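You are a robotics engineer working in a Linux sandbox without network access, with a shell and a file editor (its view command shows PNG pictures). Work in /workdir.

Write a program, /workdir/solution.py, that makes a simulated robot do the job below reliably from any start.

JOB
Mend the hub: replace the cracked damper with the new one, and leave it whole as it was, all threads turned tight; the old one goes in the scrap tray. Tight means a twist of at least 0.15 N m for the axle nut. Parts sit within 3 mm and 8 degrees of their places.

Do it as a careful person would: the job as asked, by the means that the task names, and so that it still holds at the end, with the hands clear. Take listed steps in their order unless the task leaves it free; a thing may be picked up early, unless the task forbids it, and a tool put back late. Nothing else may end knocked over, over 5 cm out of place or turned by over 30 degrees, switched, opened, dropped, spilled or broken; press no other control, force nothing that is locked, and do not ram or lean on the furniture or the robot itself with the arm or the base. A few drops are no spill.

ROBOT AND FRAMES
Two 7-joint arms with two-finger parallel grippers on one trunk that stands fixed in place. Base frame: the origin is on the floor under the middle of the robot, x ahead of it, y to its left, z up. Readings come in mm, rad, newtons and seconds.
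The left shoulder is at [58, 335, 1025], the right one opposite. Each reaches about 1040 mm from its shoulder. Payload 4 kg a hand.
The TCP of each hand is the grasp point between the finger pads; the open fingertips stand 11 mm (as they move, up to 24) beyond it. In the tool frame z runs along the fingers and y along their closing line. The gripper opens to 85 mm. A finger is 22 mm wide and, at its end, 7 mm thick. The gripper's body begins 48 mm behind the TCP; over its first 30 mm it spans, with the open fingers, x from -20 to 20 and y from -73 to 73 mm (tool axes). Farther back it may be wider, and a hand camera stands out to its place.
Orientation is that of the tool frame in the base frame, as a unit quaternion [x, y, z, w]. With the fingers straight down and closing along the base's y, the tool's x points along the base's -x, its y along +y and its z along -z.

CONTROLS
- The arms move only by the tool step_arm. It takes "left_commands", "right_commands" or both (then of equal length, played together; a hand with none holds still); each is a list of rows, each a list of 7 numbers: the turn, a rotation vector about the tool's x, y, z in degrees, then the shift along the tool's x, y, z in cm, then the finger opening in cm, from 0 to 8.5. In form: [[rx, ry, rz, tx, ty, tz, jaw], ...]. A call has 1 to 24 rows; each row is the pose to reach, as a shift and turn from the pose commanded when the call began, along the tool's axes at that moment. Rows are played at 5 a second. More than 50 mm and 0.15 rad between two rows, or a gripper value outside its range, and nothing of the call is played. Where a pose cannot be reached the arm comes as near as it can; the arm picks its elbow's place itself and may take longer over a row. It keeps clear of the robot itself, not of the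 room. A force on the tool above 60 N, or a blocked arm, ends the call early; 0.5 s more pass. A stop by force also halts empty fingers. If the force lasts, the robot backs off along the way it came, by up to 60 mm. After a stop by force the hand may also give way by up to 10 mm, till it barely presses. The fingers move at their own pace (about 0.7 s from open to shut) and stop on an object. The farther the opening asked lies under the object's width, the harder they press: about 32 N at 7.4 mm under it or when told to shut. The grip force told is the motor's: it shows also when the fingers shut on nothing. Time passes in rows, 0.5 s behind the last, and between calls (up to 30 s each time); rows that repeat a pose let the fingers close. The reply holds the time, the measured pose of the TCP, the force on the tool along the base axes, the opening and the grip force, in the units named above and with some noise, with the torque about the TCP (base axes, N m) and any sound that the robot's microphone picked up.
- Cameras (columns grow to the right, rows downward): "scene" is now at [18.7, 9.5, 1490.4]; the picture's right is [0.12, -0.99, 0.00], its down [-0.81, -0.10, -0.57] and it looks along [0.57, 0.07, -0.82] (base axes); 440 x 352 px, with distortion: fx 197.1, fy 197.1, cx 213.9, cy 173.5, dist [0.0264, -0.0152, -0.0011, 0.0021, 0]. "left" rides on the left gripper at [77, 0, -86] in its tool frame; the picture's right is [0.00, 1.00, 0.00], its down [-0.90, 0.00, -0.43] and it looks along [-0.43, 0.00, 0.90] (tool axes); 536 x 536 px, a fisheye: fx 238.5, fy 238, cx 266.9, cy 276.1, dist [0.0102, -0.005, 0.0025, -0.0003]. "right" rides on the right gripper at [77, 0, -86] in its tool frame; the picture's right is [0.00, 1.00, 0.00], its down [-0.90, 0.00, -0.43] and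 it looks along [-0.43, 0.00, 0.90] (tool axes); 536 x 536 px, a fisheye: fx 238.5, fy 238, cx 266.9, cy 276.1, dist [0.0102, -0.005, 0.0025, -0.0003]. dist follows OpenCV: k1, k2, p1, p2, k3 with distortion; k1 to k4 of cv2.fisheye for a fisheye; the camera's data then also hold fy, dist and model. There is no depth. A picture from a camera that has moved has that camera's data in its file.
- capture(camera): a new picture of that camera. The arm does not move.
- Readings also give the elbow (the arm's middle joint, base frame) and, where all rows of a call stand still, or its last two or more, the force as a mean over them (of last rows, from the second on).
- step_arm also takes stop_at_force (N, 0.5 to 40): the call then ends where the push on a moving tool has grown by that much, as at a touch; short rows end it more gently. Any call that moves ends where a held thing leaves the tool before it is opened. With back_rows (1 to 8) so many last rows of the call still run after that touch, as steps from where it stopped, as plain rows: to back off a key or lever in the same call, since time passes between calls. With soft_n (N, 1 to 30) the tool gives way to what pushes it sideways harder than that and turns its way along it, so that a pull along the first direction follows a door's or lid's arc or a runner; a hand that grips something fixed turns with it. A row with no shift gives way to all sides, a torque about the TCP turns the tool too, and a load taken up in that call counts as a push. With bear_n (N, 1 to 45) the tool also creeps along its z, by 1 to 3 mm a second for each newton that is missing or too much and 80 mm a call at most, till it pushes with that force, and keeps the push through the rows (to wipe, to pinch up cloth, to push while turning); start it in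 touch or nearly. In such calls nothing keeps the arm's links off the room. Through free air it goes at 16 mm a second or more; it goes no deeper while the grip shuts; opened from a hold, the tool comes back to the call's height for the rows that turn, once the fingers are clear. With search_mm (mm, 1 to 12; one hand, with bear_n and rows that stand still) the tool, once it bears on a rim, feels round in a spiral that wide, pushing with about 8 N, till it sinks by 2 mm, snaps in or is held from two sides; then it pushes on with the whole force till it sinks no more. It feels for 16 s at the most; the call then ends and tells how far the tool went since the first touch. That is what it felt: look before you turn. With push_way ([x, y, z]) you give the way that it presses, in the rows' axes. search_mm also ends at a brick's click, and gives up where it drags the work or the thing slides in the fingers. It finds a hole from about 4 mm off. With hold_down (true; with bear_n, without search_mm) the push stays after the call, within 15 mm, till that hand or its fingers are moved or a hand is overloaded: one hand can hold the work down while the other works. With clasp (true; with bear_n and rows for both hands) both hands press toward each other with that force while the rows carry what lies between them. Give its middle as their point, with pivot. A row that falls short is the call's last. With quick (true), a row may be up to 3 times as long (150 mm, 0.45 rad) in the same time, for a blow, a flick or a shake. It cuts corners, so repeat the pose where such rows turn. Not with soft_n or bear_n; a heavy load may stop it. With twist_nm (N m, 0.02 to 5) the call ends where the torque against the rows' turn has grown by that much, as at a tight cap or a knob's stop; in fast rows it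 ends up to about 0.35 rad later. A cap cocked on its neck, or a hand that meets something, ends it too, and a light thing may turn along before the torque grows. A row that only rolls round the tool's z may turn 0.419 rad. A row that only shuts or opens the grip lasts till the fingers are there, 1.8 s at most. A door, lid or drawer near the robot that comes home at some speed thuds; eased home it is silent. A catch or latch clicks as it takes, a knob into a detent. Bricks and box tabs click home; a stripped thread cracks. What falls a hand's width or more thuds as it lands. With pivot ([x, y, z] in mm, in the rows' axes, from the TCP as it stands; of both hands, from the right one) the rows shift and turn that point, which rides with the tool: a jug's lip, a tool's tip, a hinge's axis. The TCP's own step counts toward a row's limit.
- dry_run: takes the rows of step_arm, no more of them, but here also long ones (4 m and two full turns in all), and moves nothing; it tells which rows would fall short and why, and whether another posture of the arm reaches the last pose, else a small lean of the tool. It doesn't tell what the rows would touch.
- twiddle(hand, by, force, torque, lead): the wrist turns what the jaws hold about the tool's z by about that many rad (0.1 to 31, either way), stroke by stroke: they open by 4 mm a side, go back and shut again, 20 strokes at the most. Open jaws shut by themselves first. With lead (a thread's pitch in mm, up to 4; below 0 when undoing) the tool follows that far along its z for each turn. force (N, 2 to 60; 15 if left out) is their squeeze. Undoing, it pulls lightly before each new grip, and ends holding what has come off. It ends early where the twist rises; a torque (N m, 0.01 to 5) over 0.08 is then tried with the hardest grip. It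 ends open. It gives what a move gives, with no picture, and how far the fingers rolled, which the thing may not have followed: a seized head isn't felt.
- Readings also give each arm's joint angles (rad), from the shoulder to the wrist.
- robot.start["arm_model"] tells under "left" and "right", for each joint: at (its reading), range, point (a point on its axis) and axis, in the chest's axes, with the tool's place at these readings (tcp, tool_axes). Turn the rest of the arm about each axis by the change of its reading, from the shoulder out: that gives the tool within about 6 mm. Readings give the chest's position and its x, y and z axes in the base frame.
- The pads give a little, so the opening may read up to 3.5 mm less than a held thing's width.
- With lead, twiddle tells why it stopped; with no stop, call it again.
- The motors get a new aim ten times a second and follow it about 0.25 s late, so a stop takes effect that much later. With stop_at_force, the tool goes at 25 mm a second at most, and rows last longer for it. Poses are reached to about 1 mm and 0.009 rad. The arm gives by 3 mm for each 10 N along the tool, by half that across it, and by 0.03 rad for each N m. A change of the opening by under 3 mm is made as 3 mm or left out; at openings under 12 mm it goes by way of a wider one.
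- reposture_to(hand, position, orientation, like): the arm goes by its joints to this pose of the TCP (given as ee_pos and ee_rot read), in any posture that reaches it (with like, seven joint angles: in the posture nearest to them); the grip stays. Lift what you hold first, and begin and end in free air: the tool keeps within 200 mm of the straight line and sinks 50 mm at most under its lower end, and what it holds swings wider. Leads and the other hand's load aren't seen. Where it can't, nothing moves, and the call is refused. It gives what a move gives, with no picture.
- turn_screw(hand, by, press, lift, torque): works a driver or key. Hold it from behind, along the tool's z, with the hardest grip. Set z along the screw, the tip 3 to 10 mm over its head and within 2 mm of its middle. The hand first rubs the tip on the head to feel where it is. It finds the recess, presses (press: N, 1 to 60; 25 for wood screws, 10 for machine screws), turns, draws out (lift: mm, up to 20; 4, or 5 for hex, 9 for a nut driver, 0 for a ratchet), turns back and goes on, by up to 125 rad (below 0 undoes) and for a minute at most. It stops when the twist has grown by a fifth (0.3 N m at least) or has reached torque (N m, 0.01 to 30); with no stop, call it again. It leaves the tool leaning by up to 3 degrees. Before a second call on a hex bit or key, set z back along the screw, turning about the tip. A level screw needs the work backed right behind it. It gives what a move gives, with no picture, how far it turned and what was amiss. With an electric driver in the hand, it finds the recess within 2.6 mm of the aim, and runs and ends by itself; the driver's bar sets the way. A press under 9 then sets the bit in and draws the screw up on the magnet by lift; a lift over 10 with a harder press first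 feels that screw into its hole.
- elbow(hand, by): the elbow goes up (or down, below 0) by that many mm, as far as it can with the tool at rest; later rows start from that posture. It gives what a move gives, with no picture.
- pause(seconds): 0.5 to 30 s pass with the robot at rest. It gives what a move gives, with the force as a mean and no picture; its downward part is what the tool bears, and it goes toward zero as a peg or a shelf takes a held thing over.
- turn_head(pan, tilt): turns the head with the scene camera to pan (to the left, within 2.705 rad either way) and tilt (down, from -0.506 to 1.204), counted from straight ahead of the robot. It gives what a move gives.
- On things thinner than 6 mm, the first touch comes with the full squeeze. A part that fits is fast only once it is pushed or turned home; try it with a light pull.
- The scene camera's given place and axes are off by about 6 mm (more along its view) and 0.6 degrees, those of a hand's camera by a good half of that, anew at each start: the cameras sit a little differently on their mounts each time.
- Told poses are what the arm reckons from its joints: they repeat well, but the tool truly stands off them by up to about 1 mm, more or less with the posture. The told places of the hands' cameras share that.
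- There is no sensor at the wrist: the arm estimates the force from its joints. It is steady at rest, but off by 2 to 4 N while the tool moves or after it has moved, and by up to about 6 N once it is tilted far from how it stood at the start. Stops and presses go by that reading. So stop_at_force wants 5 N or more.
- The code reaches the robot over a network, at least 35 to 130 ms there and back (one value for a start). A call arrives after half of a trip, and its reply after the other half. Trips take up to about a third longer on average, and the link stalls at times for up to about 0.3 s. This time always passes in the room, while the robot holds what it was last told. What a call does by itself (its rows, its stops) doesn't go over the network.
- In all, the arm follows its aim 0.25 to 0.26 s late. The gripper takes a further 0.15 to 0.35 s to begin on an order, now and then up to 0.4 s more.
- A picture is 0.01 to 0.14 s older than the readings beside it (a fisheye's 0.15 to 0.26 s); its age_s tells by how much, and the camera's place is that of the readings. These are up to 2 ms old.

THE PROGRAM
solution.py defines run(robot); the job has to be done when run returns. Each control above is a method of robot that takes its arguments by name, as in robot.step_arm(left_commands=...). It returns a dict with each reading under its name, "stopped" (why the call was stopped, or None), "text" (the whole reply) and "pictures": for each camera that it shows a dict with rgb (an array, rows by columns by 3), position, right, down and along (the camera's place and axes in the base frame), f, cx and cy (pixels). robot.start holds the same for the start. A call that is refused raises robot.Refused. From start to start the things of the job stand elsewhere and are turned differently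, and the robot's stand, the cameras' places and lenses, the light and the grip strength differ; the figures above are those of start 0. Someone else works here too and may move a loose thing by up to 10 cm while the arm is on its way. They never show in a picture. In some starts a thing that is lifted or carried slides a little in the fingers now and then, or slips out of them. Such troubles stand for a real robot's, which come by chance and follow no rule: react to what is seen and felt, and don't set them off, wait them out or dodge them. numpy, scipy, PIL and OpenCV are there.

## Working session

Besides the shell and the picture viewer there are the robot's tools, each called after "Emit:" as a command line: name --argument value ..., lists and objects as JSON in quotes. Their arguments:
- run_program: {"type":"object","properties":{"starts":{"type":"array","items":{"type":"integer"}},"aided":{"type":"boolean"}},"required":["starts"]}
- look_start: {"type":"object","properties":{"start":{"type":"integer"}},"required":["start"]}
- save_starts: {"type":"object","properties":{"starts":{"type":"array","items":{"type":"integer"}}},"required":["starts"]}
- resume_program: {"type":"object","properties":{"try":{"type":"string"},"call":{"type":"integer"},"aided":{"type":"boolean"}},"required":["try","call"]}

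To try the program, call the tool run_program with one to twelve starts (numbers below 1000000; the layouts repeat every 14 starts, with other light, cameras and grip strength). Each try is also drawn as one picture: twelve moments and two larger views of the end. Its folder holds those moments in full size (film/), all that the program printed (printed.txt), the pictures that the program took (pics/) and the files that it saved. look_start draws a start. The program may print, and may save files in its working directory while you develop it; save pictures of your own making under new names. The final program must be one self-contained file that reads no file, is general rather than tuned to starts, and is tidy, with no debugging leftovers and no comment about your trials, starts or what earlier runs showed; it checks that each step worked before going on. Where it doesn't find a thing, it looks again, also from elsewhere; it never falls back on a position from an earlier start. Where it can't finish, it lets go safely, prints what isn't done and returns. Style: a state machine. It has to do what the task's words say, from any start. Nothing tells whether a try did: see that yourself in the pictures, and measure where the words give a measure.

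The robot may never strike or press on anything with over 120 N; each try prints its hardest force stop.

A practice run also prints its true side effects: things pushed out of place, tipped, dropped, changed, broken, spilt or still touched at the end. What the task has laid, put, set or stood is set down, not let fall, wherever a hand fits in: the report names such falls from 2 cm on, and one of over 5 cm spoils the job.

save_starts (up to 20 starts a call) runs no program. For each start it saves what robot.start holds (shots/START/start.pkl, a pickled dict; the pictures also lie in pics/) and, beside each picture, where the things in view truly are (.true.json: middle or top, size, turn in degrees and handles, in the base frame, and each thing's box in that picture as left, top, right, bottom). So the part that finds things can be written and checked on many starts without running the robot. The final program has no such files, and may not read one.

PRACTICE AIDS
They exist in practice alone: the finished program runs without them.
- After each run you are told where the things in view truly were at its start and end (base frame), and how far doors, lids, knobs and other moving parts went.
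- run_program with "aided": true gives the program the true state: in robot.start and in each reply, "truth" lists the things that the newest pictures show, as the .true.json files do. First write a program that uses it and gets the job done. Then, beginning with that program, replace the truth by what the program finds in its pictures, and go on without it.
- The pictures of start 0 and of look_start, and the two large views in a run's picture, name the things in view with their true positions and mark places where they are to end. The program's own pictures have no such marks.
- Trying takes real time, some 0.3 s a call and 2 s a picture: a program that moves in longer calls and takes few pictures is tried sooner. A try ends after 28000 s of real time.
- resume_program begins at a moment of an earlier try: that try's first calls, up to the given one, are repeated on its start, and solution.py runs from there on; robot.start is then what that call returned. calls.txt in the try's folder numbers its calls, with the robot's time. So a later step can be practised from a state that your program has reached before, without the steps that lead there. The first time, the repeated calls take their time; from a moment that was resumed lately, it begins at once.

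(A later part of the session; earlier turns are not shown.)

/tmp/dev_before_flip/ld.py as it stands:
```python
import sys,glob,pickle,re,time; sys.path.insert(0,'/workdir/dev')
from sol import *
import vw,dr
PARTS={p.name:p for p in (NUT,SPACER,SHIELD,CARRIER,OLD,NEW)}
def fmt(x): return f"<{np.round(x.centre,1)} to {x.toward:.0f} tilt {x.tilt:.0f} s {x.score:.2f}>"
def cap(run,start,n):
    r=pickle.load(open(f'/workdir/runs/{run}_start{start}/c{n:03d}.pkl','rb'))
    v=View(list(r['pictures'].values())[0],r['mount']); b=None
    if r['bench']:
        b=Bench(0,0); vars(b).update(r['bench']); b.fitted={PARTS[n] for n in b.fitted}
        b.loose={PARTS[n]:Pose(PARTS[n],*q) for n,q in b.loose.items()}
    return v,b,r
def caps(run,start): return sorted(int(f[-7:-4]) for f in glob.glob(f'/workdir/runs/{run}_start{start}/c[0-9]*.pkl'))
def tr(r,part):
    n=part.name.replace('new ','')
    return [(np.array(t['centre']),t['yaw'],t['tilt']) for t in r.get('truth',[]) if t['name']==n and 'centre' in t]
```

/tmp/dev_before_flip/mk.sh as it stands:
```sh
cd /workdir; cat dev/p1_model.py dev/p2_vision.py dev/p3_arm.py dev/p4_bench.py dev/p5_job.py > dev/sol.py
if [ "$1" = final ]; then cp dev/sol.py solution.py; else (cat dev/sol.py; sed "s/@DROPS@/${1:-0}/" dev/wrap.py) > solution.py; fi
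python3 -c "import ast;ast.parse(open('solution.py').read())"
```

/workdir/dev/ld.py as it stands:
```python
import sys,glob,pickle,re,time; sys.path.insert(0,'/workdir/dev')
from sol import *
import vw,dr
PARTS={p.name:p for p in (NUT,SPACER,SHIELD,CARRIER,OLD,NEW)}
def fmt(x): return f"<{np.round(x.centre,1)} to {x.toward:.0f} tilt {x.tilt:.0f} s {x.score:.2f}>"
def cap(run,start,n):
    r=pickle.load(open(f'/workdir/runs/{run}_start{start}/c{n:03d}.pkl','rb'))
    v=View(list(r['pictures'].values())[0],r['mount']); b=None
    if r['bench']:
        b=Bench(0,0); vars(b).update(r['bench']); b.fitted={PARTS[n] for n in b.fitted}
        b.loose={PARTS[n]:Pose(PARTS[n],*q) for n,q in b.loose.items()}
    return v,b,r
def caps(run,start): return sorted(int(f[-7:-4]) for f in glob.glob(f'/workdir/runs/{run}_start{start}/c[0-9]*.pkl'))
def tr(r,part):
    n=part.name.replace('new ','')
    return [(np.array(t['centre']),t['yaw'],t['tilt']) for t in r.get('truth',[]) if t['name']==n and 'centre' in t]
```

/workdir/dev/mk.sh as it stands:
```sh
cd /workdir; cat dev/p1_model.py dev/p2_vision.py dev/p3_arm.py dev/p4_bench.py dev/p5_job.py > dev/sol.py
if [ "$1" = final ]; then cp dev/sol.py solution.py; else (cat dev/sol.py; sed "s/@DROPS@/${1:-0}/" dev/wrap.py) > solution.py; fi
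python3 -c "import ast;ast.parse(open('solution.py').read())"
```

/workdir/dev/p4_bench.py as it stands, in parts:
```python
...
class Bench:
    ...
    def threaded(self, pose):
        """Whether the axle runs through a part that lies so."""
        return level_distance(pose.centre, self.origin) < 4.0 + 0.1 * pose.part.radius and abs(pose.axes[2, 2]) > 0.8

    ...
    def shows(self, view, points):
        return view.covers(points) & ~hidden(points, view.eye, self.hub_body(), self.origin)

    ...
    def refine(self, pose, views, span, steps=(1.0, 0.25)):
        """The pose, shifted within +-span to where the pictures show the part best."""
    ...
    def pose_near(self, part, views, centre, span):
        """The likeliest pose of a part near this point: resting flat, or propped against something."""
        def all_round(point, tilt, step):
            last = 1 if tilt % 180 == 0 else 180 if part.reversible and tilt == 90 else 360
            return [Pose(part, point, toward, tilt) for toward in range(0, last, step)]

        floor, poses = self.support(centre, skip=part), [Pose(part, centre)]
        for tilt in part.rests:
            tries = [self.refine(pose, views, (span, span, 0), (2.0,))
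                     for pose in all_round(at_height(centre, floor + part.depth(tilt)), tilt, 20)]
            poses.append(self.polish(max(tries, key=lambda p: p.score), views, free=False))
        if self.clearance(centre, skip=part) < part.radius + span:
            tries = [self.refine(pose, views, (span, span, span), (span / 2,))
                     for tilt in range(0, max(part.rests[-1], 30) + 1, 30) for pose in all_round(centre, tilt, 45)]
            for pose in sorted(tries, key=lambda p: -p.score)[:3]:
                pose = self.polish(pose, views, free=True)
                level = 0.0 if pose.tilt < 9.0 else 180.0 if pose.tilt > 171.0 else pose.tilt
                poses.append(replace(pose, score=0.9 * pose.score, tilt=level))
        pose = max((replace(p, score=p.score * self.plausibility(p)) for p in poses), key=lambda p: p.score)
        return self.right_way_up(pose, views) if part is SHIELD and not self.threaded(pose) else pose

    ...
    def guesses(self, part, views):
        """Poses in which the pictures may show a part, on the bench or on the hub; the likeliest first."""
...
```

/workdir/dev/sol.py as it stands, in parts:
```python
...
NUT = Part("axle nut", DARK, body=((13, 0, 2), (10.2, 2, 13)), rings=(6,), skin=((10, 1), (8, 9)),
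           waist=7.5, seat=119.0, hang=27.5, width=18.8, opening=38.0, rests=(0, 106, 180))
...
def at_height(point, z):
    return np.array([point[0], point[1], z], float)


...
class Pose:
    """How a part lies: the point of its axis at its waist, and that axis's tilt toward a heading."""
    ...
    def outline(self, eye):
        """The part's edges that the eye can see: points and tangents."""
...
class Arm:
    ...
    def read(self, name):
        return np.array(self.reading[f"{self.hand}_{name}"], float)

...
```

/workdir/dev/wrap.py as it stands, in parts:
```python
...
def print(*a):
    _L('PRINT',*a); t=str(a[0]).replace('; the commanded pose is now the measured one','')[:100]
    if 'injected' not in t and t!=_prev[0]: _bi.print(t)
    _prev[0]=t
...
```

```bash
cd /workdir && python3 - <<'E'
def sub(f,a,b):
    s=open(f).read(); assert s.count(a)==1,(f,a,s.count(a)); open(f,'w').write(s.replace(a,b))
sub('dev/p4_bench.py','''            for pose in sorted(tries, key=lambda p: -p.score)[:3]:
''','''            for pose in sorted(tries, key=lambda p: (self.threaded(p) and p.tilt > 90.0, -p.score))[:3]:
''')
E
sh dev/mk.sh 91; cat > /tmp/t2.py <<'E'
import sys; sys.path.insert(0,'/workdir/dev')
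from ld import *
for s,n,part in((3,247,NUT),(6,394,NUT)):
    cs=[c for c in caps('047',s) if c<=n][-6:]
    got=[cap('047',s,c) for c in cs]; b=got[-1][1]
    print(cs,[x[0].eye.round() for x in got])
    for V in ([x[0] for x in got[:3]],[x[0] for x in got[3:]]):
        g=b.guesses(part,V)
        t=Pose(part,at_height(b.origin,874.))
        print(s,n,[fmt(p) for p in g[:3]],'\n   truth',fmt(b.refine(t,V,(2,2,3))),[round(b.shows(v,t.outline(v.eye)[0]).mean(),2) for v in V],'near',fmt(b.pose_near(part,V,t.centre,8.0)))
E
timeout 500 python3 /tmp/t2.py
```

```text
[237, 239, 241, 243, 245, 247] [array([ 369.,  248., 1001.]), array([ 437.,  140., 1001.]), array([ 307.,  122., 1000.]), array([ 603.,  114., 1049.]), array([ 731.,  131., 1049.]), array([ 658.,  242., 1048.])]
3 247 ['<[623.4 181.  834.9] to 135 tilt 150 s 0.35>', '<[639.9 185.5 828.9] to 158 tilt 148 s 0.31>', '<[637.8 228.8 755.9] to 118 tilt 116 s 0.25>'] 
   truth <[661.9 165.  874. ] to 0 tilt 0 s 0.00> [np.float64(0.0), np.float64(0.0), np.float64(0.0)] near <[661.9 165.  874. ] to 0 tilt 0 s 0.00>
3 247 ['<[661.9 165.  872.9] to -90 tilt 0 s 0.35>', '<[529.  143.5 756.9] to -90 tilt 93 s 0.29>', '<[548.  143.4 754.4] to 87 tilt 84 s 0.27>'] 
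   truth <[661.7 165.3 872.8] to 0 tilt 0 s 0.39> [np.float64(1.0), np.float64(1.0), np.float64(1.0)] near <[661.9 165.  873. ] to -90 tilt 0 s 0.35>
[384, 386, 388, 390, 392, 394] [array([ 603.,    9., 1004.]), array([ 732.,   -3., 1003.]), array([ 671., -125., 1003.]), array([ 663., -128., 1052.]), array([ 740.,  -19., 1053.]), array([ 607.,   13., 1052.])]
6 394 ['<[662.7 -47.1 872.7] to 90 tilt 0 s 0.31>', '<[381.7 -38.5 751.5] to 266 tilt 106 s 0.26>', '<[603.9 160.7 751.5] to 214 tilt 106 s 0.24>'] 
   truth <[662.9 -46.9 872. ] to 0 tilt 0 s 0.35> [np.float64(0.79), np.float64(0.81), np.float64(0.85)] near <[662.2 -46.1 870. ] to 150 tilt 16 s 0.31>
6 394 ['<[662.7 -47.1 872.7] to 135 tilt 0 s 0.39>', '<[650.   24.5 751.5] to -1 tilt 106 s 0.24>', '<[641.   56.4 751.5] to 17 tilt 106 s 0.24>'] 
   truth <[662.4 -46.9 873. ] to 0 tilt 0 s 0.43> [np.float64(1.0), np.float64(1.0), np.float64(1.0)] near <[662.7 -47.1 873. ] to 0 tilt 0 s 0.39>
```

Emit:
run_program --starts '[1,2,3,4,8,9,10,13]' --aided true

```text
start 1: the program ran to its end; ended at 810 s after 316 calls; force stops 0; side effects: none; picture: runs/048_start1/film.png
truly, at the start (base frame, mm): damper middle [558.0, 145.0, 752.0], turned -80.0 degrees; sprocket carrier middle [663.0, 23.0, 809.0], turned -45.0 degrees; dust shield middle [663.0, 23.0, 835.0], turned -45.0 degrees; axle nut middle [663.0, 23.0, 866.0], turned -45.0 degrees; scrap tray top [513.0, -18.0, 744.0], turned 65.0 degrees; scrap tray middle [513.0, -18.0, 753.0], turned 65.0 degrees
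truly, at the end (base frame, mm): damper middle [696.0, 23.0, 790.0], turned -45.0 degrees; damper middle [663.0, 56.0, 790.0], turned -45.0 degrees; damper middle [630.0, 23.0, 790.0], turned -65.0 degrees; damper middle [663.0, -10.0, 790.0], turned -45.0 degrees; sprocket carrier middle [819.0, -189.0, 761.0], turned 11.0 degrees; dust shield middle [623.0, 134.0, 745.0], turned 105.0 degrees; axle spacer middle [420.0, 12.0, 749.0], turned -45.0 degrees; axle nut middle [548.0, 81.0, 747.0], turned -61.0 degrees; cracked damper middle [515.0, -18.0, 756.0], turned -69.0 degrees; scrap tray top [513.0, -19.0, 744.0], turned 65.0 degrees
inject park axle spacer over 13 off 0.5
inject park sprocket carrier over -1 off 0.0
inject fit sprocket carrier over 31 off 1.9
take_by_pins: the upturned carrier does not show
Not done: the sprocket carrier is not fitted; the dust shield is not fitted; the axle spacer is not 
calls 316 real 499 surveys 9 rescues 0 drags 0 flips 0

start 2: the program ran to its end; ended at 957 s after 299 calls; force stops 0; side effects: none; picture: runs/048_start2/film.png
truly, at the start (base frame, mm): damper middle [600.0, -24.0, 752.0], turned 86.0 degrees; sprocket carrier middle [663.0, 94.0, 809.0], turned -45.0 degrees; dust shield middle [663.0, 94.0, 835.0], turned -45.0 degrees; axle spacer middle [663.0, 94.0, 850.0], turned -45.0 degrees; axle nut middle [663.0, 94.0, 866.0], turned -45.0 degrees; scrap tray top [516.0, 58.0, 744.0], turned 133.0 degrees; scrap tray middle [516.0, 58.0, 753.0], turned 133.0 degrees
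truly, at the end (base frame, mm): sprocket carrier middle [663.0, 94.0, 809.0], turned -45.0 degrees; dust shield middle [663.0, 93.0, 835.0], turned -67.0 degrees; axle spacer middle [663.0, 93.0, 850.0], turned -45.0 degrees; axle nut middle [663.0, 94.0, 866.0], turned 74.0 degrees; cracked damper middle [519.0, 56.0, 756.0], turned -4.0 degrees; scrap tray top [517.0, 57.0, 744.0], turned 133.0 degrees
inject park sprocket carrier over 33 off 0.2
inject fit dust shield over 17 off 2.5
inject fit axle nut over 16 off 0.7
The hub is mended.
calls 299 real 580 surveys 3 rescues 0 drags 0 flips 0

start 3: the program ran to its end; ended at 1045 s after 331 calls; force stops 0; side effects: none; picture: runs/048_start3/film.png
truly, at the start (base frame, mm): damper middle [689.0, 7.0, 752.0], turned -107.0 degrees; sprocket carrier middle [663.0, 165.0, 809.0], turned -45.0 degrees; dust shield middle [663.0, 165.0, 835.0], turned -45.0 degrees; axle spacer middle [663.0, 165.0, 850.0], turned -45.0 degrees; axle nut middle [663.0, 165.0, 866.0], turned -45.0 degrees; scrap tray top [533.0, 93.0, 744.0], turned -5.0 degrees; scrap tray middle [533.0, 93.0, 753.0], turned -5.0 degrees
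truly, at the end (base frame, mm): sprocket carrier middle [663.0, 165.0, 809.0], turned -46.0 degrees; dust shield middle [663.0, 164.0, 835.0], turned -45.0 degrees; axle spacer middle [663.0, 165.0, 850.0], turned -47.0 degrees; axle nut middle [663.0, 165.0, 866.0], turned 102.0 degrees; cracked damper middle [532.0, 96.0, 756.0], turned -140.0 degrees; scrap tray top [532.0, 93.0, 744.0], turned -6.0 degrees
inject park axle spacer over 9 off 0.4
inject park sprocket carrier over -8 off 0.0
inject fit sprocket carrier over 24 off 3.1
The hub is mended.
calls 331 real 607 surveys 4 rescues 1 drags 0 flips 0

start 4: the program ran to its end; ended at 390 s after 87 calls; force stops 0; side effects: rh carrier is still touched; picture: runs/048_start4/film.png
truly, at the start (base frame, mm): damper middle [500.0, -110.0, 752.0], turned -64.0 degrees; sprocket carrier middle [592.0, -48.0, 809.0], turned -45.0 degrees; dust shield middle [592.0, -48.0, 835.0], turned -45.0 degrees; axle nut middle [592.0, -48.0, 866.0], turned -45.0 degrees; scrap tray top [455.0, -6.0, 744.0], turned 45.0 degrees; scrap tray middle [455.0, -6.0, 753.0], turned 45.0 degrees; leaflet middle [740.0, 84.0, 873.0], turned -46.0 degrees
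truly, at the end (base frame, mm): damper middle [625.0, -48.0, 790.0], turned -45.0 degrees; damper middle [592.0, -15.0, 790.0], turned -45.0 degrees; damper middle [500.0, -110.0, 752.0], turned -64.0 degrees; damper middle [592.0, -81.0, 790.0], turned -45.0 degrees; sprocket carrier middle [350.0, -384.0, 1125.0], turned -83.0 degrees; dust shield middle [585.0, -226.0, 745.0], turned -106.0 degrees; axle spacer middle [656.0, -155.0, 749.0], turned -120.0 degrees; axle nut middle [540.0, 67.0, 747.0], turned 0.0 degrees; cracked damper middle [559.0, -48.0, 790.0], turned -45.0 degrees; scrap tray top [455.0, -6.0, 744.0], turned 45.0 degrees
inject park dust shield over 15 off 3.3
park: there is no room for the sprocket carrier
leaving: there is no room for the sprocket carrier
Not done: the new damper is not fitted; the sprocket carrier is not fitted; the dust shield is not f
calls 87 real 242 surveys 1 rescues 0 drags 0 flips 0

start 8: the program ran to its end; ended at 1032 s after 330 calls; force stops 0; side effects: none; picture: runs/048_start8/film.png
truly, at the start (base frame, mm): damper middle [680.0, -176.0, 752.0], turned 65.0 degrees; sprocket carrier middle [592.0, -48.0, 809.0], turned -45.0 degrees; dust shield middle [592.0, -48.0, 835.0], turned -45.0 degrees; axle spacer middle [592.0, -48.0, 850.0], turned -45.0 degrees; axle nut middle [592.0, -48.0, 866.0], turned -45.0 degrees; scrap tray top [463.0, -108.0, 744.0], turned 166.0 degrees; scrap tray middle [463.0, -108.0, 753.0], turned 166.0 degrees
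truly, at the end (base frame, mm): damper middle [559.0, -48.0, 790.0], turned 35.0 degrees; sprocket carrier middle [592.0, -47.0, 809.0], turned 45.0 degrees; dust shield middle [592.0, -47.0, 835.0], turned -59.0 degrees; axle spacer middle [592.0, -47.0, 850.0], turned -45.0 degrees; axle nut middle [592.0, -48.0, 866.0], turned -74.0 degrees; cracked damper middle [424.0, -94.0, 756.0], turned 12.0 degrees; scrap tray top [422.0, -94.0, 744.0], turned 147.0 degrees
inject park axle spacer over 2 off 2.1
inject park dust shield over 6 off 2.2
inject park sprocket carrier over 35 off 3.1
The hub is mended.
calls 330 real 630 surveys 5 rescues 1 drags 0 flips 1

start 9: the program ran to its end; ended at 798 s after 302 calls; force stops 0; side effects: none; picture: runs/048_start9/film.png
truly, at the start (base frame, mm): damper middle [571.0, -177.0, 752.0], turned -154.0 degrees; sprocket carrier middle [627.0, -12.0, 809.0], turned -45.0 degrees; dust shield middle [627.0, -12.0, 835.0], turned -45.0 degrees; axle spacer middle [627.0, -12.0, 850.0], turned -45.0 degrees; axle nut middle [627.0, -12.0, 866.0], turned -45.0 degrees; scrap tray top [486.0, -82.0, 744.0], turned -9.0 degrees; scrap tray middle [486.0, -82.0, 753.0], turned -9.0 degrees; leaflet middle [784.0, 122.0, 873.0], turned -45.0 degrees
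truly, at the end (base frame, mm): damper middle [594.0, -12.0, 790.0], turned -169.0 degrees; damper middle [627.0, -45.0, 790.0], turned -45.0 degrees; sprocket carrier middle [627.0, -12.0, 809.0], turned -45.0 degrees; dust shield middle [627.0, -12.0, 836.0], turned -45.0 degrees; axle spacer middle [627.0, -12.0, 850.0], turned -171.0 degrees; axle nut middle [756.0, -4.0, 747.0], turned 98.0 degrees; cracked damper middle [487.0, -79.0, 756.0], turned 36.0 degrees; scrap tray top [486.0, -81.0, 744.0], turned -9.0 degrees
undo_nut: stopped in row 5 (right hand): the held thing left the tool
drag: that place is out of reach
Not done: the axle nut is not fitted; the nut is not tightened.
calls 302 real 548 surveys 9 rescues 9 drags 9 flips 0

start 10: the program ran to its end; ended at 1031 s after 319 calls; force stops 0; side effects: none; picture: runs/048_start10/film.png
truly, at the start (base frame, mm): damper middle [636.0, -190.0, 752.0], turned -27.0 degrees; sprocket carrier middle [627.0, -12.0, 809.0], turned -45.0 degrees; dust shield middle [627.0, -12.0, 835.0], turned -45.0 degrees; axle spacer middle [627.0, -12.0, 850.0], turned -45.0 degrees; axle nut middle [627.0, -12.0, 866.0], turned -45.0 degrees; scrap tray top [543.0, 74.0, 744.0], turned 24.0 degrees; scrap tray middle [543.0, 74.0, 753.0], turned 24.0 degrees
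truly, at the end (base frame, mm): damper middle [594.0, -12.0, 790.0], turned -37.0 degrees; sprocket carrier middle [627.0, -12.0, 809.0], turned -46.0 degrees; dust shield middle [628.0, -12.0, 835.0], turned -43.0 degrees; axle spacer middle [627.0, -12.0, 850.0], turned -45.0 degrees; axle nut middle [627.0, -12.0, 866.0], turned -75.0 degrees; cracked damper middle [545.0, 76.0, 756.0], turned 71.0 degrees; scrap tray top [545.0, 76.0, 744.0], turned 24.0 degrees
inject park sprocket carrier over -7 off 0.0
inject fit sprocket carrier over 27 off 3.1
The hub is mended.
calls 319 real 625 surveys 3 rescues 1 drags 0 flips 0

start 13: the program ran to its end; ended at 797 s after 221 calls; force stops 0; side effects: none; picture: runs/048_start13/film.png
truly, at the start (base frame, mm): damper middle [487.0, -214.0, 752.0], turned 45.0 degrees; sprocket carrier middle [556.0, -12.0, 809.0], turned -45.0 degrees; dust shield middle [556.0, -12.0, 835.0], turned -45.0 degrees; axle spacer middle [556.0, -12.0, 850.0], turned -45.0 degrees; axle nut middle [556.0, -12.0, 866.0], turned -45.0 degrees; scrap tray top [400.0, -19.0, 744.0], turned 121.0 degrees; leaflet middle [698.0, 117.0, 873.0], turned -43.0 degrees; scrap tray middle [400.0, -19.0, 753.0], turned 121.0 degrees
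truly, at the end (base frame, mm): damper middle [524.0, -12.0, 790.0], turned 14.0 degrees; sprocket carrier middle [556.0, -12.0, 809.0], turned -45.0 degrees; dust shield middle [556.0, -12.0, 835.0], turned -45.0 degrees; axle spacer middle [557.0, -12.0, 850.0], turned -46.0 degrees; axle nut middle [556.0, -12.0, 866.0], turned -76.0 degrees; cracked damper middle [400.0, -19.0, 756.0], turned -13.0 degrees; scrap tray top [401.0, -18.0, 744.0], turned 121.0 degrees
The hub is mended.
calls 221 real 502 surveys 0 rescues 0 drags 0 flips 0
```

```bash
cd /workdir && ls dev && wc -l dev/p*.py && cat dev/mk.sh && cat dev/p5_job.py
```

```text
a.png
col.py
dr.py
ds.py
e1.py
e2.py
e3.py
e4.py
e5.py
e6.py
e7.py
ed.py
final_v1.py
final_v2.py
ld.py
lg.py
lib0.py
lib1.py
log.sh
m_right.png
m_scene.png
mk.sh
mount0.npy
mv.py
o.png
o2.png
off.py
old
ov.py
p1_model.py
p2_vision.py
p3_arm.py
p4_bench.py
p5_job.py
r174.py
sol.py
stop1.py
sum.py
t1.py
t10.py
t11.py
t12.py
t13.py
t14.py
t15.py
t2.py
t3.py
t4.py
t5.py
t6.py
t7.py
t8.py
t9.py
tab.py
v0.py
vw.py
wrap.py
  224 dev/p1_model.py
  200 dev/p2_vision.py
  239 dev/p3_arm.py
  316 dev/p4_bench.py
  710 dev/p5_job.py
 1689 total
cd /workdir; cat dev/p1_model.py dev/p2_vision.py dev/p3_arm.py dev/p4_bench.py dev/p5_job.py > dev/sol.py
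if [ "$1" = final ]; then cp dev/sol.py solution.py; else (cat dev/sol.py; sed "s/@DROPS@/${1:-0}/" dev/wrap.py) > solution.py; fi
python3 -c "import ast;ast.parse(open('solution.py').read())"
# ---------------------------------------------------------------- the job

class Job:
    """The state machine. Each state is a method that returns the next one, or None at the end."""

    def __init__(self, robot):
        self.robot = robot
        self.arms = [Arm(robot, hand) for hand in ("left", "right")]
        self.arm, self.helper = self.arms
        self.bench = None
        self.views = [View(picture) for picture in robot.start["pictures"].values()]
        self.part = None            # the part that the present state works on
        self.held = None            # the part in the fingers
        self.askew = None           # (its pose, the hand's pose) if it was not taken in the working grip
        self.aside = 0.0            # how far it sits off the TCP, along the tool's x
        self.misfit = False         # it would not go home in this grip
        self.helping = False        # the other hand is out to turn the carrier over
        self.lost = {}              # for each missing part, where it was last known to be
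        self.hub_yaw = None         # the hand's yaw for work on the axle
        self.carrier_yaw = None     # the carrier's yaw as it was found
        self.grip_yaw = {}          # the hand's yaw when it set each part down
        self.shunned = []           # spots where a part could not be set down
        self.missed = []            # places and yaws of grips that failed
        self.nut_turns = 0.0        # how far the nut stands off its seat, in turns
        self.nut_tight = self.finished = False
        self.troubles = self.head_turns = 0

    def run(self):
        state = self.find_hub
        for _ in range(MAX_STATES):
            try:
                state = state()
            except Exception as trouble:
                print(f"{state.__name__}: {trouble}")
                self.troubles += 1
                state = self.recover if self.troubles <= MAX_TROUBLES else None
            if state is None:
                break
        self.leave()

    # -- helpers: moving

    def travel_height(self):
        hang = self.held.hang if self.held else FINGER_REACH + 1.0
        if self.askew and self.held:
            hang += 0.7 * self.held.radius
        return self.bench.origin[2] + AXLE_TOP + hang + MOST_SLIDE

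    def rise(self):
        """Straight up, as far as the arm's reach allows, to where the hand clears the axle."""
        arm, z = self.arm, self.travel_height()
        for height in (min(z, arm.ceiling()), z):
            if arm.aim[2] < height - 1.0:
                point = arm.within_reach(at_height(arm.aim, height), arm.yaw, arm.lean)
                arm.move(point, step=12.0 if self.held else 30.0)

    def travel(self, point, yaw, jaw=None, lean=0.0):
        """Up, across above everything with the fingers down, into the lean and down to the point."""
        arm = self.arm
        if arm.spare_reach(point, yaw, lean) < -0.5:
            raise Trouble("that place is out of reach")
        self.rise()
        if arm.lean:
            arm.move(arm.within_reach(arm.aim), lean=0.0, step=15.0)
        over = at_height(point, max(point[2], self.travel_height()))
        arm.move(arm.within_reach(over), yaw, 0.0, jaw, step=25.0 if self.held else 35.0)
        if lean:
            arm.move(arm.within_reach(over, yaw, lean), lean=lean, step=15.0)
        if np.linalg.norm(arm.aim - point) > 1.0:
            arm.move(point, step=20.0)

    def carry(self, point, yaw):
        """Bring the held part over this point, keeping it low so that it would not fall far."""
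        arm = self.arm
        if arm.lean or arm.aim[2] > self.travel_height() + 50.0:
            self.travel(arm.within_reach(at_height(point, self.travel_height())), yaw)
        poses = arm.line(at_height(point, arm.aim[2]), yaw, 0.0, step=18.0)
        needs = np.array([self.bench.carry_height(tcp, axes, self.held) for tcp, axes in poses])
        needs = np.minimum(np.maximum.accumulate(needs), np.maximum.accumulate(needs[::-1])[::-1])
        apart = np.abs(np.subtract.outer(*[np.arange(len(poses))] * 2))
        heights = (needs - 30.0 * np.maximum(apart - 1, 0)).max(1)
        arm.move(at_height(arm.aim, heights[0]), step=12.0)
        arm.follow([(at_height(tcp, z), axes) for (tcp, axes), z in zip(poses, heights)])

    def look_round(self, place=None):
        """Three pictures from above a place (the axle, if none), with the wrist turned between them."""
        arm, bench, views = self.arm, self.bench, []
        place = bench.origin if place is None else place
        point = at_height(place, max(place[2] + SEARCH_HEIGHT, self.travel_height()))
        point = arm.within_reach(point + heading(bench.yaw) * min(0.0, bench.leaflet_distance(point) - 85.0))
        side = 1.0 if arm.wrist_angle(point, arm.yaw) > 0 else -1.0
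        for wrist in (110.0 * side, 0.0, -110.0 * side):
            self.travel(point, arm.yaw_for_wrist(point, wrist), None if self.held else WIDE_OPEN)
            views.append(arm.look({None: PAST_FINGERS, CARRIER: PAST_CARRIER}.get(self.held, PAST_LOAD)))
        return views

    def stand_aside(self, arm):
        wrist = np.clip(arm.wrist_angle(arm.aim, arm.yaw), -130.0, 130.0)
        arm.move(arm.home, arm.yaw_for_wrist(arm.home, wrist), 0.0)

    # -- helpers: planning

    def merit(self, tcp, yaw, lean, part):
        """How good a pose of the hand is, by the room round it and the wrist's ease; and that room."""
        gap = self.bench.hand_clearance(tcp, hand_axes(yaw, lean), part)
        strain = self.arm.strain(tcp, yaw)
        return min(gap, 15.0) - 0.02 * strain - max(0.0, strain - 135.0), gap

    def roomiest_yaw(self, tcp, yaws, part):
        return max(yaws, key=lambda yaw: self.merit(tcp, yaw, 0.0, part))

    def seat_yaw(self, part):
        """On a damper the jaws close along the ring, which keeps the hand off the axle."""
        if part in (OLD, NEW):
            inward = self.bench.pocket + 180.0
            return inward if self.arm.strain(self.bench.seat(part), inward) < 125.0 else self.bench.pocket
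        return self.hub_yaw

    def parking_spot(self, part, keep_clear):
        """The roomiest place on the mat for a part that the hand reaches with its fingers down."""
        points, gap, inset = self.bench.free_spots(part, keep_clear)
        spare = self.arm.spare_reach(points + (PLATE_TOP + part.hang) * UP)
        if not (spare >= 0).any():
            self.shunned = []
            raise Trouble(f"there is no room for the {part.name}")
        merit = np.minimum(gap, 25.0) + 0.15 * np.minimum(inset, 40.0) + 0.1 * np.minimum(spare, 50.0)
        merit -= 0.01 * level_distance(points, self.bench.origin)
        return points[np.where(spare >= 0, merit, -np.inf).argmax()]

    def room_for_carrier(self, part):
        """The spots to keep clear when this part is set down."""
        if part is not CARRIER and CARRIER in self.bench.fitted and NEW not in self.bench.fitted:
            return self.shunned + [(self.parking_spot(CARRIER, self.shunned), CARRIER.radius)]
        return self.shunned

    @staticmethod
    def righting(pose, yaw, lean):
        """For a grip at this yaw and lean: the lean that rights the part most, and the tilt that is left."""
        axis, period = pose.axes[:, 2], 180.0 if pose.part.reversible else 360.0
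        if abs(axis @ heading(yaw + 90.0)) > 0.5:
            return lean, pose.tilt
        tip = np.degrees(np.arctan2(axis @ heading(yaw), axis[2])) % period
        finals = [(np.clip(5.0 * round((lean - t) / 5.0), LEAST_LEAN / 2, MOST_LEAN), t) for t in (tip, tip - period)]
        return min(((final, abs(t + final - lean)) for final, t in finals), key=lambda option: option[1])

    def missed_yaws(self, point):
        return [yaw for place, yaw in self.missed if level_distance(place, point) < 10.0]

    def awkward_grip(self, pose):
        """The best way to take a part as it lies: the TCP's place, the yaw and the lean; or None."""
        part, options = pose.part, []
        level = min(pose.tilt, 180.0 - pose.tilt) < 9.0
        step = 15.0 if level else 90.0 if part.reversible and pose.tilt > 70.0 else 180.0
        # The fingertips stop just short of what the part rests on, or of the carrier's plate.
        up, room = (pose.axes[:, 2], part.waist - CARRIER_PLATE) if part is CARRIER else (UP, part.depth(pose.tilt))
        missed = self.missed_yaws(pose.centre)
        for turn, lean, aside in grid(np.arange(0.0, 360.0, step), np.arange(LEAST_LEAN, 41.0, 5.0), (-5, 0, 5)):
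            yaw = pose.toward + turn
            axes = hand_axes(yaw, lean)
            slant = axes[:, 0] @ up
            bite = min((room - 1.5 - FINGER_HALF * abs(slant) + aside * slant) / max(-axes[:, 2] @ up, 0.1), 8.0)
            tcp = pose.centre + axes @ [aside, 0.0, bite - fingertip_reach(part.width)]
            if bite > -1.5 and self.arm.spare_reach(tcp + 25.0 * UP, yaw, lean) > 0:
                final, left = self.righting(pose, yaw, lean)
                merit, gap = self.merit(tcp, yaw, lean, part)
                cost = (0.15 * max(left - 15.0, 0.0) + 0.04 * (abs(lean) + abs(final)) + 0.2 * abs(aside)
                        + 8.0 * sum(abs(wrap(yaw - other, 180.0)) < 25.0 for other in missed))
                options += [(min(merit, 6.0) + min(bite, 4.0) - cost, tcp, yaw, lean)] if gap > -1.0 else []
        return max(options, key=lambda option: option[0])[1:] if options else None

    # -- helpers: gripping

    def grasp(self, part, tcp, top, slack=2.5):
        """Shut the jaws on the part and lift it clear."""
        self.shut_on(part, tcp, top, slack)
        self.lift(part)

    def shut_on(self, part, tcp, top, slack=2.5):
        """From above the part, whose top is at this height: sink round it and shut the jaws."""
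        arm = self.arm
        arm.move(at_height(tcp, min(arm.aim[2], top + FINGER_REACH + 5.0)), step=20.0)
        if arm.feel_down(tcp[2], step=2.5) > tcp[2] + slack:
            raise Trouble(f"the fingers came down on something at the {part.name}")
        arm.set_jaws(0.0)
        if not (arm.gripping and part.width - 5.5 < arm.width < part.width + 9.0):
            raise Trouble(f"the jaws did not shut on the {part.name}")
        self.aside = (tcp - arm.position) @ arm.axes[:, 0]

    def lift(self, part):
        arm = self.arm
        self.held = part
        self.bench.fitted.discard(part)
        self.bench.loose.pop(part, None)
        arm.move(arm.aim + 20.0 * UP, step=5.0)
        if not arm.gripping:
            raise Trouble(f"the {part.name} did not come along")

    def let_go(self):
        """Open the jaws; the part counts as lost until it is seen or felt in its place."""
        part = self.held
        self.lost[part] = at_height(self.arm.position, self.bench.origin[2])
        self.held, self.askew, self.misfit = None, None, False
        self.arm.set_jaws(max(part.opening, self.arm.width + 10.0))

    def lose(self, part):
        if part in self.bench.loose:
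            self.lost[part] = self.bench.loose.pop(part).centre

    def note(self, pose):
        self.bench.loose[pose.part] = pose
        self.lost.pop(pose.part, None)

    def see_standing(self, view, part, foot, span):
        """The pose of a part that should stand near `foot`, from a close look; None if it does not."""
        if part is not CARRIER:
            pose = self.bench.refine(Pose.standing(part, foot), [view], (span, span, 0))
            centre = pose.centre + RIM_BIAS * heading(self.arm.yaw)
            return replace(pose, centre=centre) if pose.score > 0.8 * FAINT_FIT else None
        plate, yaw, score = fit_sprocket(view, foot + CARRIER_PLATE * UP, (span, span, 0))
        pose = Pose.standing(part, plate - CARRIER_PLATE * UP)
        return replace(pose, toward=bolt_yaw(view, plate, yaw), score=score) if score > HOLES_FIT else None

    def set_down(self, foot):
        """From above, stand the held part here; a close view of it, or None if something is in the way."""
        arm, part = self.arm, self.held
        tcp = foot + part.hang * UP
        arm.move(tcp + CARRY_HEIGHT * UP, step=20.0)
        arm.feel_down(tcp[2] + MOST_SLIDE, step=4.0)
        early = arm.feel_down(tcp[2] - 5.0) - tcp[2]
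        if early > MOST_SLIDE:
            return None
        # After an early touch it has either slid in the fingers or stands on something.
        self.grip_yaw[part], doubtful = arm.yaw, self.misfit or early > 8.0
        self.let_go()
        arm.move(arm.within_reach(tcp + LOOK_HEIGHT * UP), step=15.0)
        view = arm.look(BETWEEN_FINGERS)
        pose = self.see_standing(view, part, foot, 8.0)
        if pose and not doubtful:
            self.note(pose)
        return view

    def reach_nut(self):
        """Bring the fingers round the nut, at the height that its turns have brought it to."""
        arm = self.arm
        lift = THREAD_PITCH * np.clip(self.nut_turns, 0.0, THREAD_TURNS)
        tcp = self.bench.seat(NUT) + (NUT.hang - 0.5 + lift) * UP
        if np.linalg.norm(arm.aim - tcp) < 10.0:
            arm.move(tcp)
            return
        self.travel(tcp + 20.0 * UP, self.hub_yaw, NUT.opening)
        if arm.feel_down(tcp[2], step=2.5) > tcp[2] + 2.5:
            raise Trouble("the fingers came down on something at the nut")

    # -- states: finding things

    def find_hub(self):
        for guess in hub_candidates(self.views):
            self.arm, self.helper = sorted(self.arms, key=lambda a: level_distance(guess, a.shoulder))
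            arm = self.arm
            self.stand_aside(self.helper)
            arm.go_home()
            stand = guess - 80.0 * heading(bearing(guess - arm.shoulder))
            stand = arm.within_reach(at_height(stand, BENCH_GUESS + 330.0))
            arm.move(stand, arm.yaw_for_wrist(stand), jaw=WIDE_OPEN)
            overview = arm.look()
            for middle in [*hub_candidates([overview]), guess]:
                plate, yaw, score = fit_sprocket(overview, middle, (12, 12, 12))
                if score > HOLES_FIT:
                    self.bench, self.views = Bench(plate - PLATE_TOP * UP, yaw), [overview]
< truncated lines 337-478 >
...lf):
        """Set the held part down on a free spot of the mat."""
        part = self.held
        spot = self.parking_spot(part, self.room_for_carrier(part))
        yaws = [self.hub_yaw] if part is CARRIER else self.hub_yaw + np.arange(0.0, 360.0, 15.0)
        yaw = self.roomiest_yaw(spot + part.hang * UP, yaws, part)
        self.carry(spot, yaw)
        if self.set_down(spot):
            return self.choose
        self.shunned.append((spot, 10.0))
        return self.survey

    def fetch(self):
        """Look closely at a part that stands upright, and pick it up in the working grip."""
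        arm, bench, part = self.arm, self.bench, self.part
        foot = bench.loose[part].foot
        tcp = foot + part.hang * UP
        on_axle = level_distance(foot, bench.origin) < 4.0
        period = 360.0 if part is CARRIER or on_axle else 60.0 if part is NUT else 15.0
        yaws = (self.hub_yaw if on_axle else self.grip_yaw.get(part, self.hub_yaw)) + np.arange(0.0, 360.0, period)
        yaw = self.roomiest_yaw(tcp, yaws, part)
        cramped = not on_axle and bench.hand_clearance(tcp, hand_axes(yaw), part) < 0.0
        if cramped or arm.spare_reach(tcp + 25.0 * UP) < 0.0 or len(self.missed_yaws(foot)) > 1:
            return self.rescue
        self.travel(arm.within_reach(tcp + LOOK_HEIGHT * UP), yaw, part.opening)
        pose = self.see_standing(arm.look(BETWEEN_FINGERS), part, foot, 12.0)
        if pose is None:
            self.missed.append((foot, yaw))
            self.lose(part)
            return self.choose
        self.note(pose)
        if level_distance(pose.foot, foot) > 6.0:
            return self.fetch
        if part is CARRIER:
            arm.move(yaw=arm.yaw + wrap(pose.toward - arm.yaw, 90.0))
        foot = at_height(bench.origin, foot[2]) if on_axle else pose.foot
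        self.grasp(part, foot + part.hang * UP, foot[2] + part.height)
        return self.choose

    def rescue(self):
        """Pick up a part that is tipped over, hemmed in or far off, or else what lies in its way."""
        arm, bench = self.arm, self.bench
        for part in [self.part, *bench.neighbours(bench.loose[self.part])]:
            pose = bench.loose[part]
            grip = self.awkward_grip(pose)
            if grip:
                break
        else:
            return self.drag
        self.part, (tcp, yaw, lean) = part, grip
        self.travel(tcp + 25.0 * UP + max(0.0, min(35.0, arm.spare_reach(tcp + 25.0 * UP, yaw, lean))) * UP,
                    yaw, part.opening, lean)
        self.askew = (pose, tcp, yaw, lean)
        self.missed.append((pose.centre, yaw))
        self.grasp(part, tcp, pose.centre[2] + min(part.radius, 20.0), slack=7.0)
        self.missed.pop()
        return self.choose

    def drag(self):
        """Where the jaws cannot get round a part, lay the shut fingers on it and draw it into the open."""
        arm, bench, part = self.arm, self.bench, self.part
        pose = bench.loose[part]
        top = at_height(pose.centre, pose.centre[2] + part.depth(180.0 - pose.tilt) + FINGER_REACH)
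        ways = pose.centre + heading(np.arange(0.0, 360.0, 15.0))[:, None] * np.array([[5.0], [15.0], [30.0]])
        room = np.minimum(bench.clearance(ways, part, above=pose.bottom + 3.0), bench.leaflet_distance(ways))
        merit = np.minimum(room, 40.0).mean(1) - 0.05 * level_distance(ways[:, -1], arm.shoulder)
        pull = ways[merit.argmax(), -1] - pose.centre
        self.travel(top + 15.0 * UP, self.roomiest_yaw(top, bearing(pull) + 90.0 * np.arange(4), part), 0.0)
        self.lose(part)
        if arm.feel_down(top[2] - 8.0) > top[2] - 6.0:
            arm.play(arm.line(arm.aim + pull, arm.yaw, 0.0, step=3.0), bear_n=5.0)
            arm.resync()
        return self.choose

    def stand_up(self):
        """Set a part that is held askew down on the mat, as nearly upright as the hand can lean."""
        arm, bench, part = self.arm, self.bench, self.held
        pose, gripped, yaw, lean = self.askew
        final, tilt = self.righting(pose, yaw, lean)
        offset = (gripped - pose.centre) @ hand_axes(yaw, lean)
        tips = (offset + fingertips(part.width)) @ hand_axes(0.0, final).T
        height = max(part.depth(tilt), -tips[:, 2].min())
        options = []
        for spot, gap, inset in list(zip(*bench.free_spots(part, self.room_for_carrier(part))))[::7]:
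            if arm.spare_reach(spot + (PLATE_TOP + part.hang) * UP) > 0:
                inward = bearing(arm.shoulder - spot)
                for swing in (-90.0, -60.0, 60.0, 90.0) if abs(final) > 30.0 else (-90.0, -45.0, 0.0, 45.0, 90.0):
                    tcp = spot + height * UP + hand_axes(inward + swing, final) @ offset
                    roomy = min(bench.hand_clearance(tcp, hand_axes(inward + swing, final), part), 20.0)
                    spare = arm.spare_reach(np.array([tcp, at_height(tcp, self.travel_height())]),
                                            inward + swing, final).min()
                    merit = roomy + 0.3 * min(gap, 30.0) + 0.3 * min(inset, 50.0) - 0.03 * abs(spare - 170.0)
                    options += [(merit, tcp, inward + swing)] if roomy > 2.0 and spare > 0 else []
        if not options:
            self.shunned = []
            raise Trouble(f"there is no room to stand the {part.name} up")
        _, tcp, yaw = max(options, key=lambda option: option[0])
        self.travel(tcp + 35.0 * UP, yaw, lean=final)
        if arm.feel_down(tcp[2] - 3.0) > tcp[2] + 14.0:
            self.shunned.append((tcp, 25.0))
            raise Trouble(f"the {part.name} met something above the mat")
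        self.let_go()
        return self.choose

    def take_by_pins(self):
        """Pick up a carrier that lies upside down."""
        arm, pose = self.arm, self.bench.loose[CARRIER]
        tcp = at_height(pose.centre, pose.bottom + UPTURNED.hang)
        self.travel(arm.within_reach(tcp + LOOK_HEIGHT * UP), arm.yaw_for_wrist(tcp), UPTURNED.opening)
        view = arm.look(BETWEEN_FINGERS)
        plate, yaw, score = fit_sprocket(view, at_height(tcp, pose.bottom + UPTURNED_PLATE), (12, 12, 0))
        if score < HOLES_FIT:
            raise Trouble("the upturned carrier does not show")
        arm.move(yaw=arm.yaw + wrap(pin_yaw(view, plate, yaw) + 45.0 - arm.yaw, 90.0))
        self.shut_on(UPTURNED, at_height(plate, tcp[2]), pose.bottom + CARRIER.height)
        self.misfit = True
        self.lift(CARRIER)
        return self.hand_over

    def hand_over(self):
        """In front of the chest, the other hand takes the carrier by its rim and rolls it over."""
        arm, helper = self.arm, self.helper
        axes = np.column_stack([AHEAD, np.cross(arm.outward, AHEAD), arm.outward])
        rim = arm.meeting - (FLANGE_RADIUS + 3.0 + FINGER_REACH) * arm.outward
        helper.set_jaws(50.0)
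        helper.reposture(rim - STAND_OFF * arm.outward, axes, LEVEL_POSTURE)
        self.helping = True
        self.travel(arm.meeting + (UPTURNED.hang - UPTURNED_PLATE + 1.0) * UP, bearing(-arm.outward))
        helper.aim_axes = axes
        helper.shift(rim - helper.position, step=15.0)
        helper.set_jaws(0.0)
        if not helper.pinching:
            raise Trouble("the other hand did not get hold of the carrier")
        self.let_go()
        arm.move(arm.meeting + TURNING_ROOM * UP, step=15.0)
        helper.play([(rim, axes @ frame(-angle * axes[2, 1])) for angle in np.linspace(0.0, 180.0, 24)])
        return self.take_back

    def take_back(self):
        """Take the carrier from the other hand in the working grip, if it is still there."""
        arm = self.arm
        if not self.helper.pinching:
            return self.dismiss_helper
        arm.move(arm.meeting + TURNING_ROOM * UP, bearing(-arm.outward), jaw=CARRIER.opening)
        view = arm.look(BETWEEN_FINGERS)
        plate, yaw, score = fit_sprocket(view, arm.meeting, (24, 24, 8))
        if score < CLEAR_FIT:
            raise Trouble("the carrier does not show in the other hand")
        yaws = arm.yaw + (bolt_yaw(view, plate, yaw) - arm.yaw) % 90.0 - np.array([0.0, 90.0])
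        arm.move(yaw=min(yaws, key=lambda y: arm.strain(plate, y)))
        foot = plate - CARRIER_PLATE * UP
        self.shut_on(CARRIER, foot + (CARRIER.hang + 2.0) * UP, foot[2] + CARRIER.height)
        self.held, self.misfit = CARRIER, True
        del self.lost[CARRIER]
        return self.dismiss_helper

    def dismiss_helper(self):
        """The other hand opens, draws back from the carrier and goes home."""
        helper, outward = self.helper, self.arm.outward
        helper.set_jaws(30.0)
        helper.shift(((self.arm.meeting - helper.aim) @ outward - CARRIER.radius - STAND_OFF) * outward, step=25.0)
        helper.go_home()
        self.helping = False
        return self.choose

    def scrap(self):
        """Stand the cracked damper in the middle of the tray."""
        bench = self.bench
        middle, along = bench.tray
        tcp = middle + (TRAY_FLOOR + OLD.hang) * UP
        yaw = self.roomiest_yaw(tcp, along + 90.0 * np.arange(4), OLD)
        self.carry(middle, yaw)
        view = self.set_down(middle + TRAY_FLOOR * UP)
        if not (view and bench.tray_floor_shows(view)):
            bench.tray = None
        return self.choose

    def fit(self):
        """Lower the held part onto the axle, or into the pocket, till it is home."""
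        arm, bench, part = self.arm, self.bench, self.held
        seat = bench.seat(part) + (THREAD_PITCH * THREAD_TURNS if part is NUT else 0.0) * UP
        mouth = bench.origin[2] + {NEW: HUB_FACE, CARRIER: AXLE_TOP - 14.0}.get(part, AXLE_TOP)
        self.carry(seat, self.seat_yaw(part))
        self.misfit = True
        offset, turn = self.see_carrier_held() if part is CARRIER else (self.aside * arm.axes[:, 0], 0.0)
        tcp = seat + part.hang * UP - frame(turn) @ offset
        entry = mouth + tcp[2] - seat[2]
        arm.move(at_height(tcp, min(arm.aim[2], entry + 16.0)), arm.yaw + turn, step=20.0)
        z = arm.feel_down(entry - 6.0)
        if z > entry - 3.0:
            z = arm.feel_for_hole(5.0)
        if tcp[2] + 22.0 < z < entry - 3.0:
            arm.feel_down(tcp[2] + 20.0, step=4.0)
        z = arm.feel_down(tcp[2] - 4.0)
        if tcp[2] + 8.0 < z < entry - 3.0:
            # It has caught on the axle's shoulder, or the carrier's pins stand on the dampers.
            if part is CARRIER and z < tcp[2] + 22.0:
                arm.wiggle()
            else:
                arm.feel_for_hole(2.0)
            z = arm.feel_down(tcp[2] - 4.0)
        if z > tcp[2] + (5.0 if part is NUT else 8.0):
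            raise Trouble(f"the {part.name} stopped {z - tcp[2]:.0f} mm short of its seat")
        if part is not NUT:
            self.let_go()
            return self.feel_seat
        self.held, self.misfit, self.nut_turns = None, False, THREAD_TURNS
        bench.fitted.add(NUT)
        return self.choose

    def see_carrier_held(self):
        """The carrier's offset in the fingers, and the turn that brings its pins over the dampers."""
        arm = self.arm
        plate = arm.position + (CARRIER_PLATE - CARRIER.hang) * UP
        yaws = arm.yaw + np.arange(-21.0, 22.0, 3.0)
        seen, yaw, score = fit_sprocket(arm.look(), plate - 4.0 * UP, (8, 8, 12), yaws, facing=arm.yaw + 180.0)
        if score < CLEAR_FIT:
            raise Trouble("the sprocket does not show in the fingers")
        return seen - plate, wrap(self.carrier_yaw - yaw, 90.0)

    def feel_seat(self):
        """Touch the top of the part just fitted, to feel that it is there and fully down."""
        arm, part = self.arm, self.part
        top = self.bench.seat(part)[2] + part.height + FINGER_REACH
        arm.move(at_height(arm.aim, top + 11.0), step=10.0)
        arm.set_jaws(2 * AXLE_RADIUS + 5.0)
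        proud = arm.feel_down(top - 5.0) - top
        arm.move(at_height(arm.aim, top + 11.0))
        if abs(proud) > 2.0:
            raise Trouble(f"the {part.name} is felt {proud:+.0f} mm off its seat")
        del self.lost[part]
        self.bench.fitted.add(part)
        return self.choose

    def tighten(self):
        """Run the nut down; it is tight when the twist rises after the thread's full length."""
        for _ in range(MAX_ROUNDS):
            self.reach_nut()
            stop, turns = self.arm.twiddle(1, NUT_TORQUE)
            self.nut_turns -= turns
            if "torque" in stop:
                self.nut_tight = self.nut_turns < 1.0
                return self.choose if self.nut_tight else self.undo_nut
            if self.nut_turns < -THREAD_TURNS / 2:
                break
        self.bench.fitted.discard(NUT)
        self.lost[NUT] = self.bench.origin
        raise Trouble("the nut turns without getting tight")

    def check(self):
        """Let go of the nut, and see once more that the cracked damper is in the tray."""
        self.arm.set_jaws(NUT.opening)
        self.take_stock(self.look_round())
        self.finished = self.bench.scrapped
        return None if self.finished else self.choose

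    def recover(self):
        """After a trouble: free the fingers, get clear, and doubt the part that was being handled."""
        arm = self.arm
        if self.bench is None or self.bench.white is None:
            return self.look_elsewhere
        if self.held and not arm.gripping:
            self.let_go()
        if self.helping:
            return self.dismiss_helper if self.held else self.take_back
        if not self.held and self.part:
            self.askew = None
            arm.set_jaws(max(self.part.opening, arm.width))
            self.lose(self.part)
        self.rise()
        return self.choose

    def leave(self):
        """Set down what is still held, take the hand away and say how things stand."""
        for step in (self.unload, self.rise, lambda: self.stand_aside(self.arm)) if self.bench else ():
            try:
                step()
            except Exception as trouble:
                print(f"leaving: {trouble}")
        if self.finished:
            print("The hub is mended.")
            return
        bench = self.bench or Bench(np.zeros(3), 0.0)
        undone = [f"the {part.name} is not fitted" for part in (NEW, *STACK) if part not in bench.fitted]
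        undone += ["the nut is not tightened"] * (not self.nut_tight)
        undone += ["the cracked damper is not in the tray"] * (not bench.scrapped)
        print(f"Not done: {'; '.join(undone) or 'the last look at the work'}.")

    def unload(self):
        arm = self.arm
        if self.held and arm.gripping:
            spot = self.parking_spot(self.held, ())
            self.travel(spot + (CARRY_HEIGHT + self.held.hang + self.held.radius) * UP, arm.yaw)
            arm.feel_down(spot[2] + FINGER_REACH - 5.0, step=3.0)
        self.held = None
        arm.set_jaws(max(arm.width + 12.0 * arm.gripping, NUT.opening))


def run(robot):
    Job(robot).run()
```

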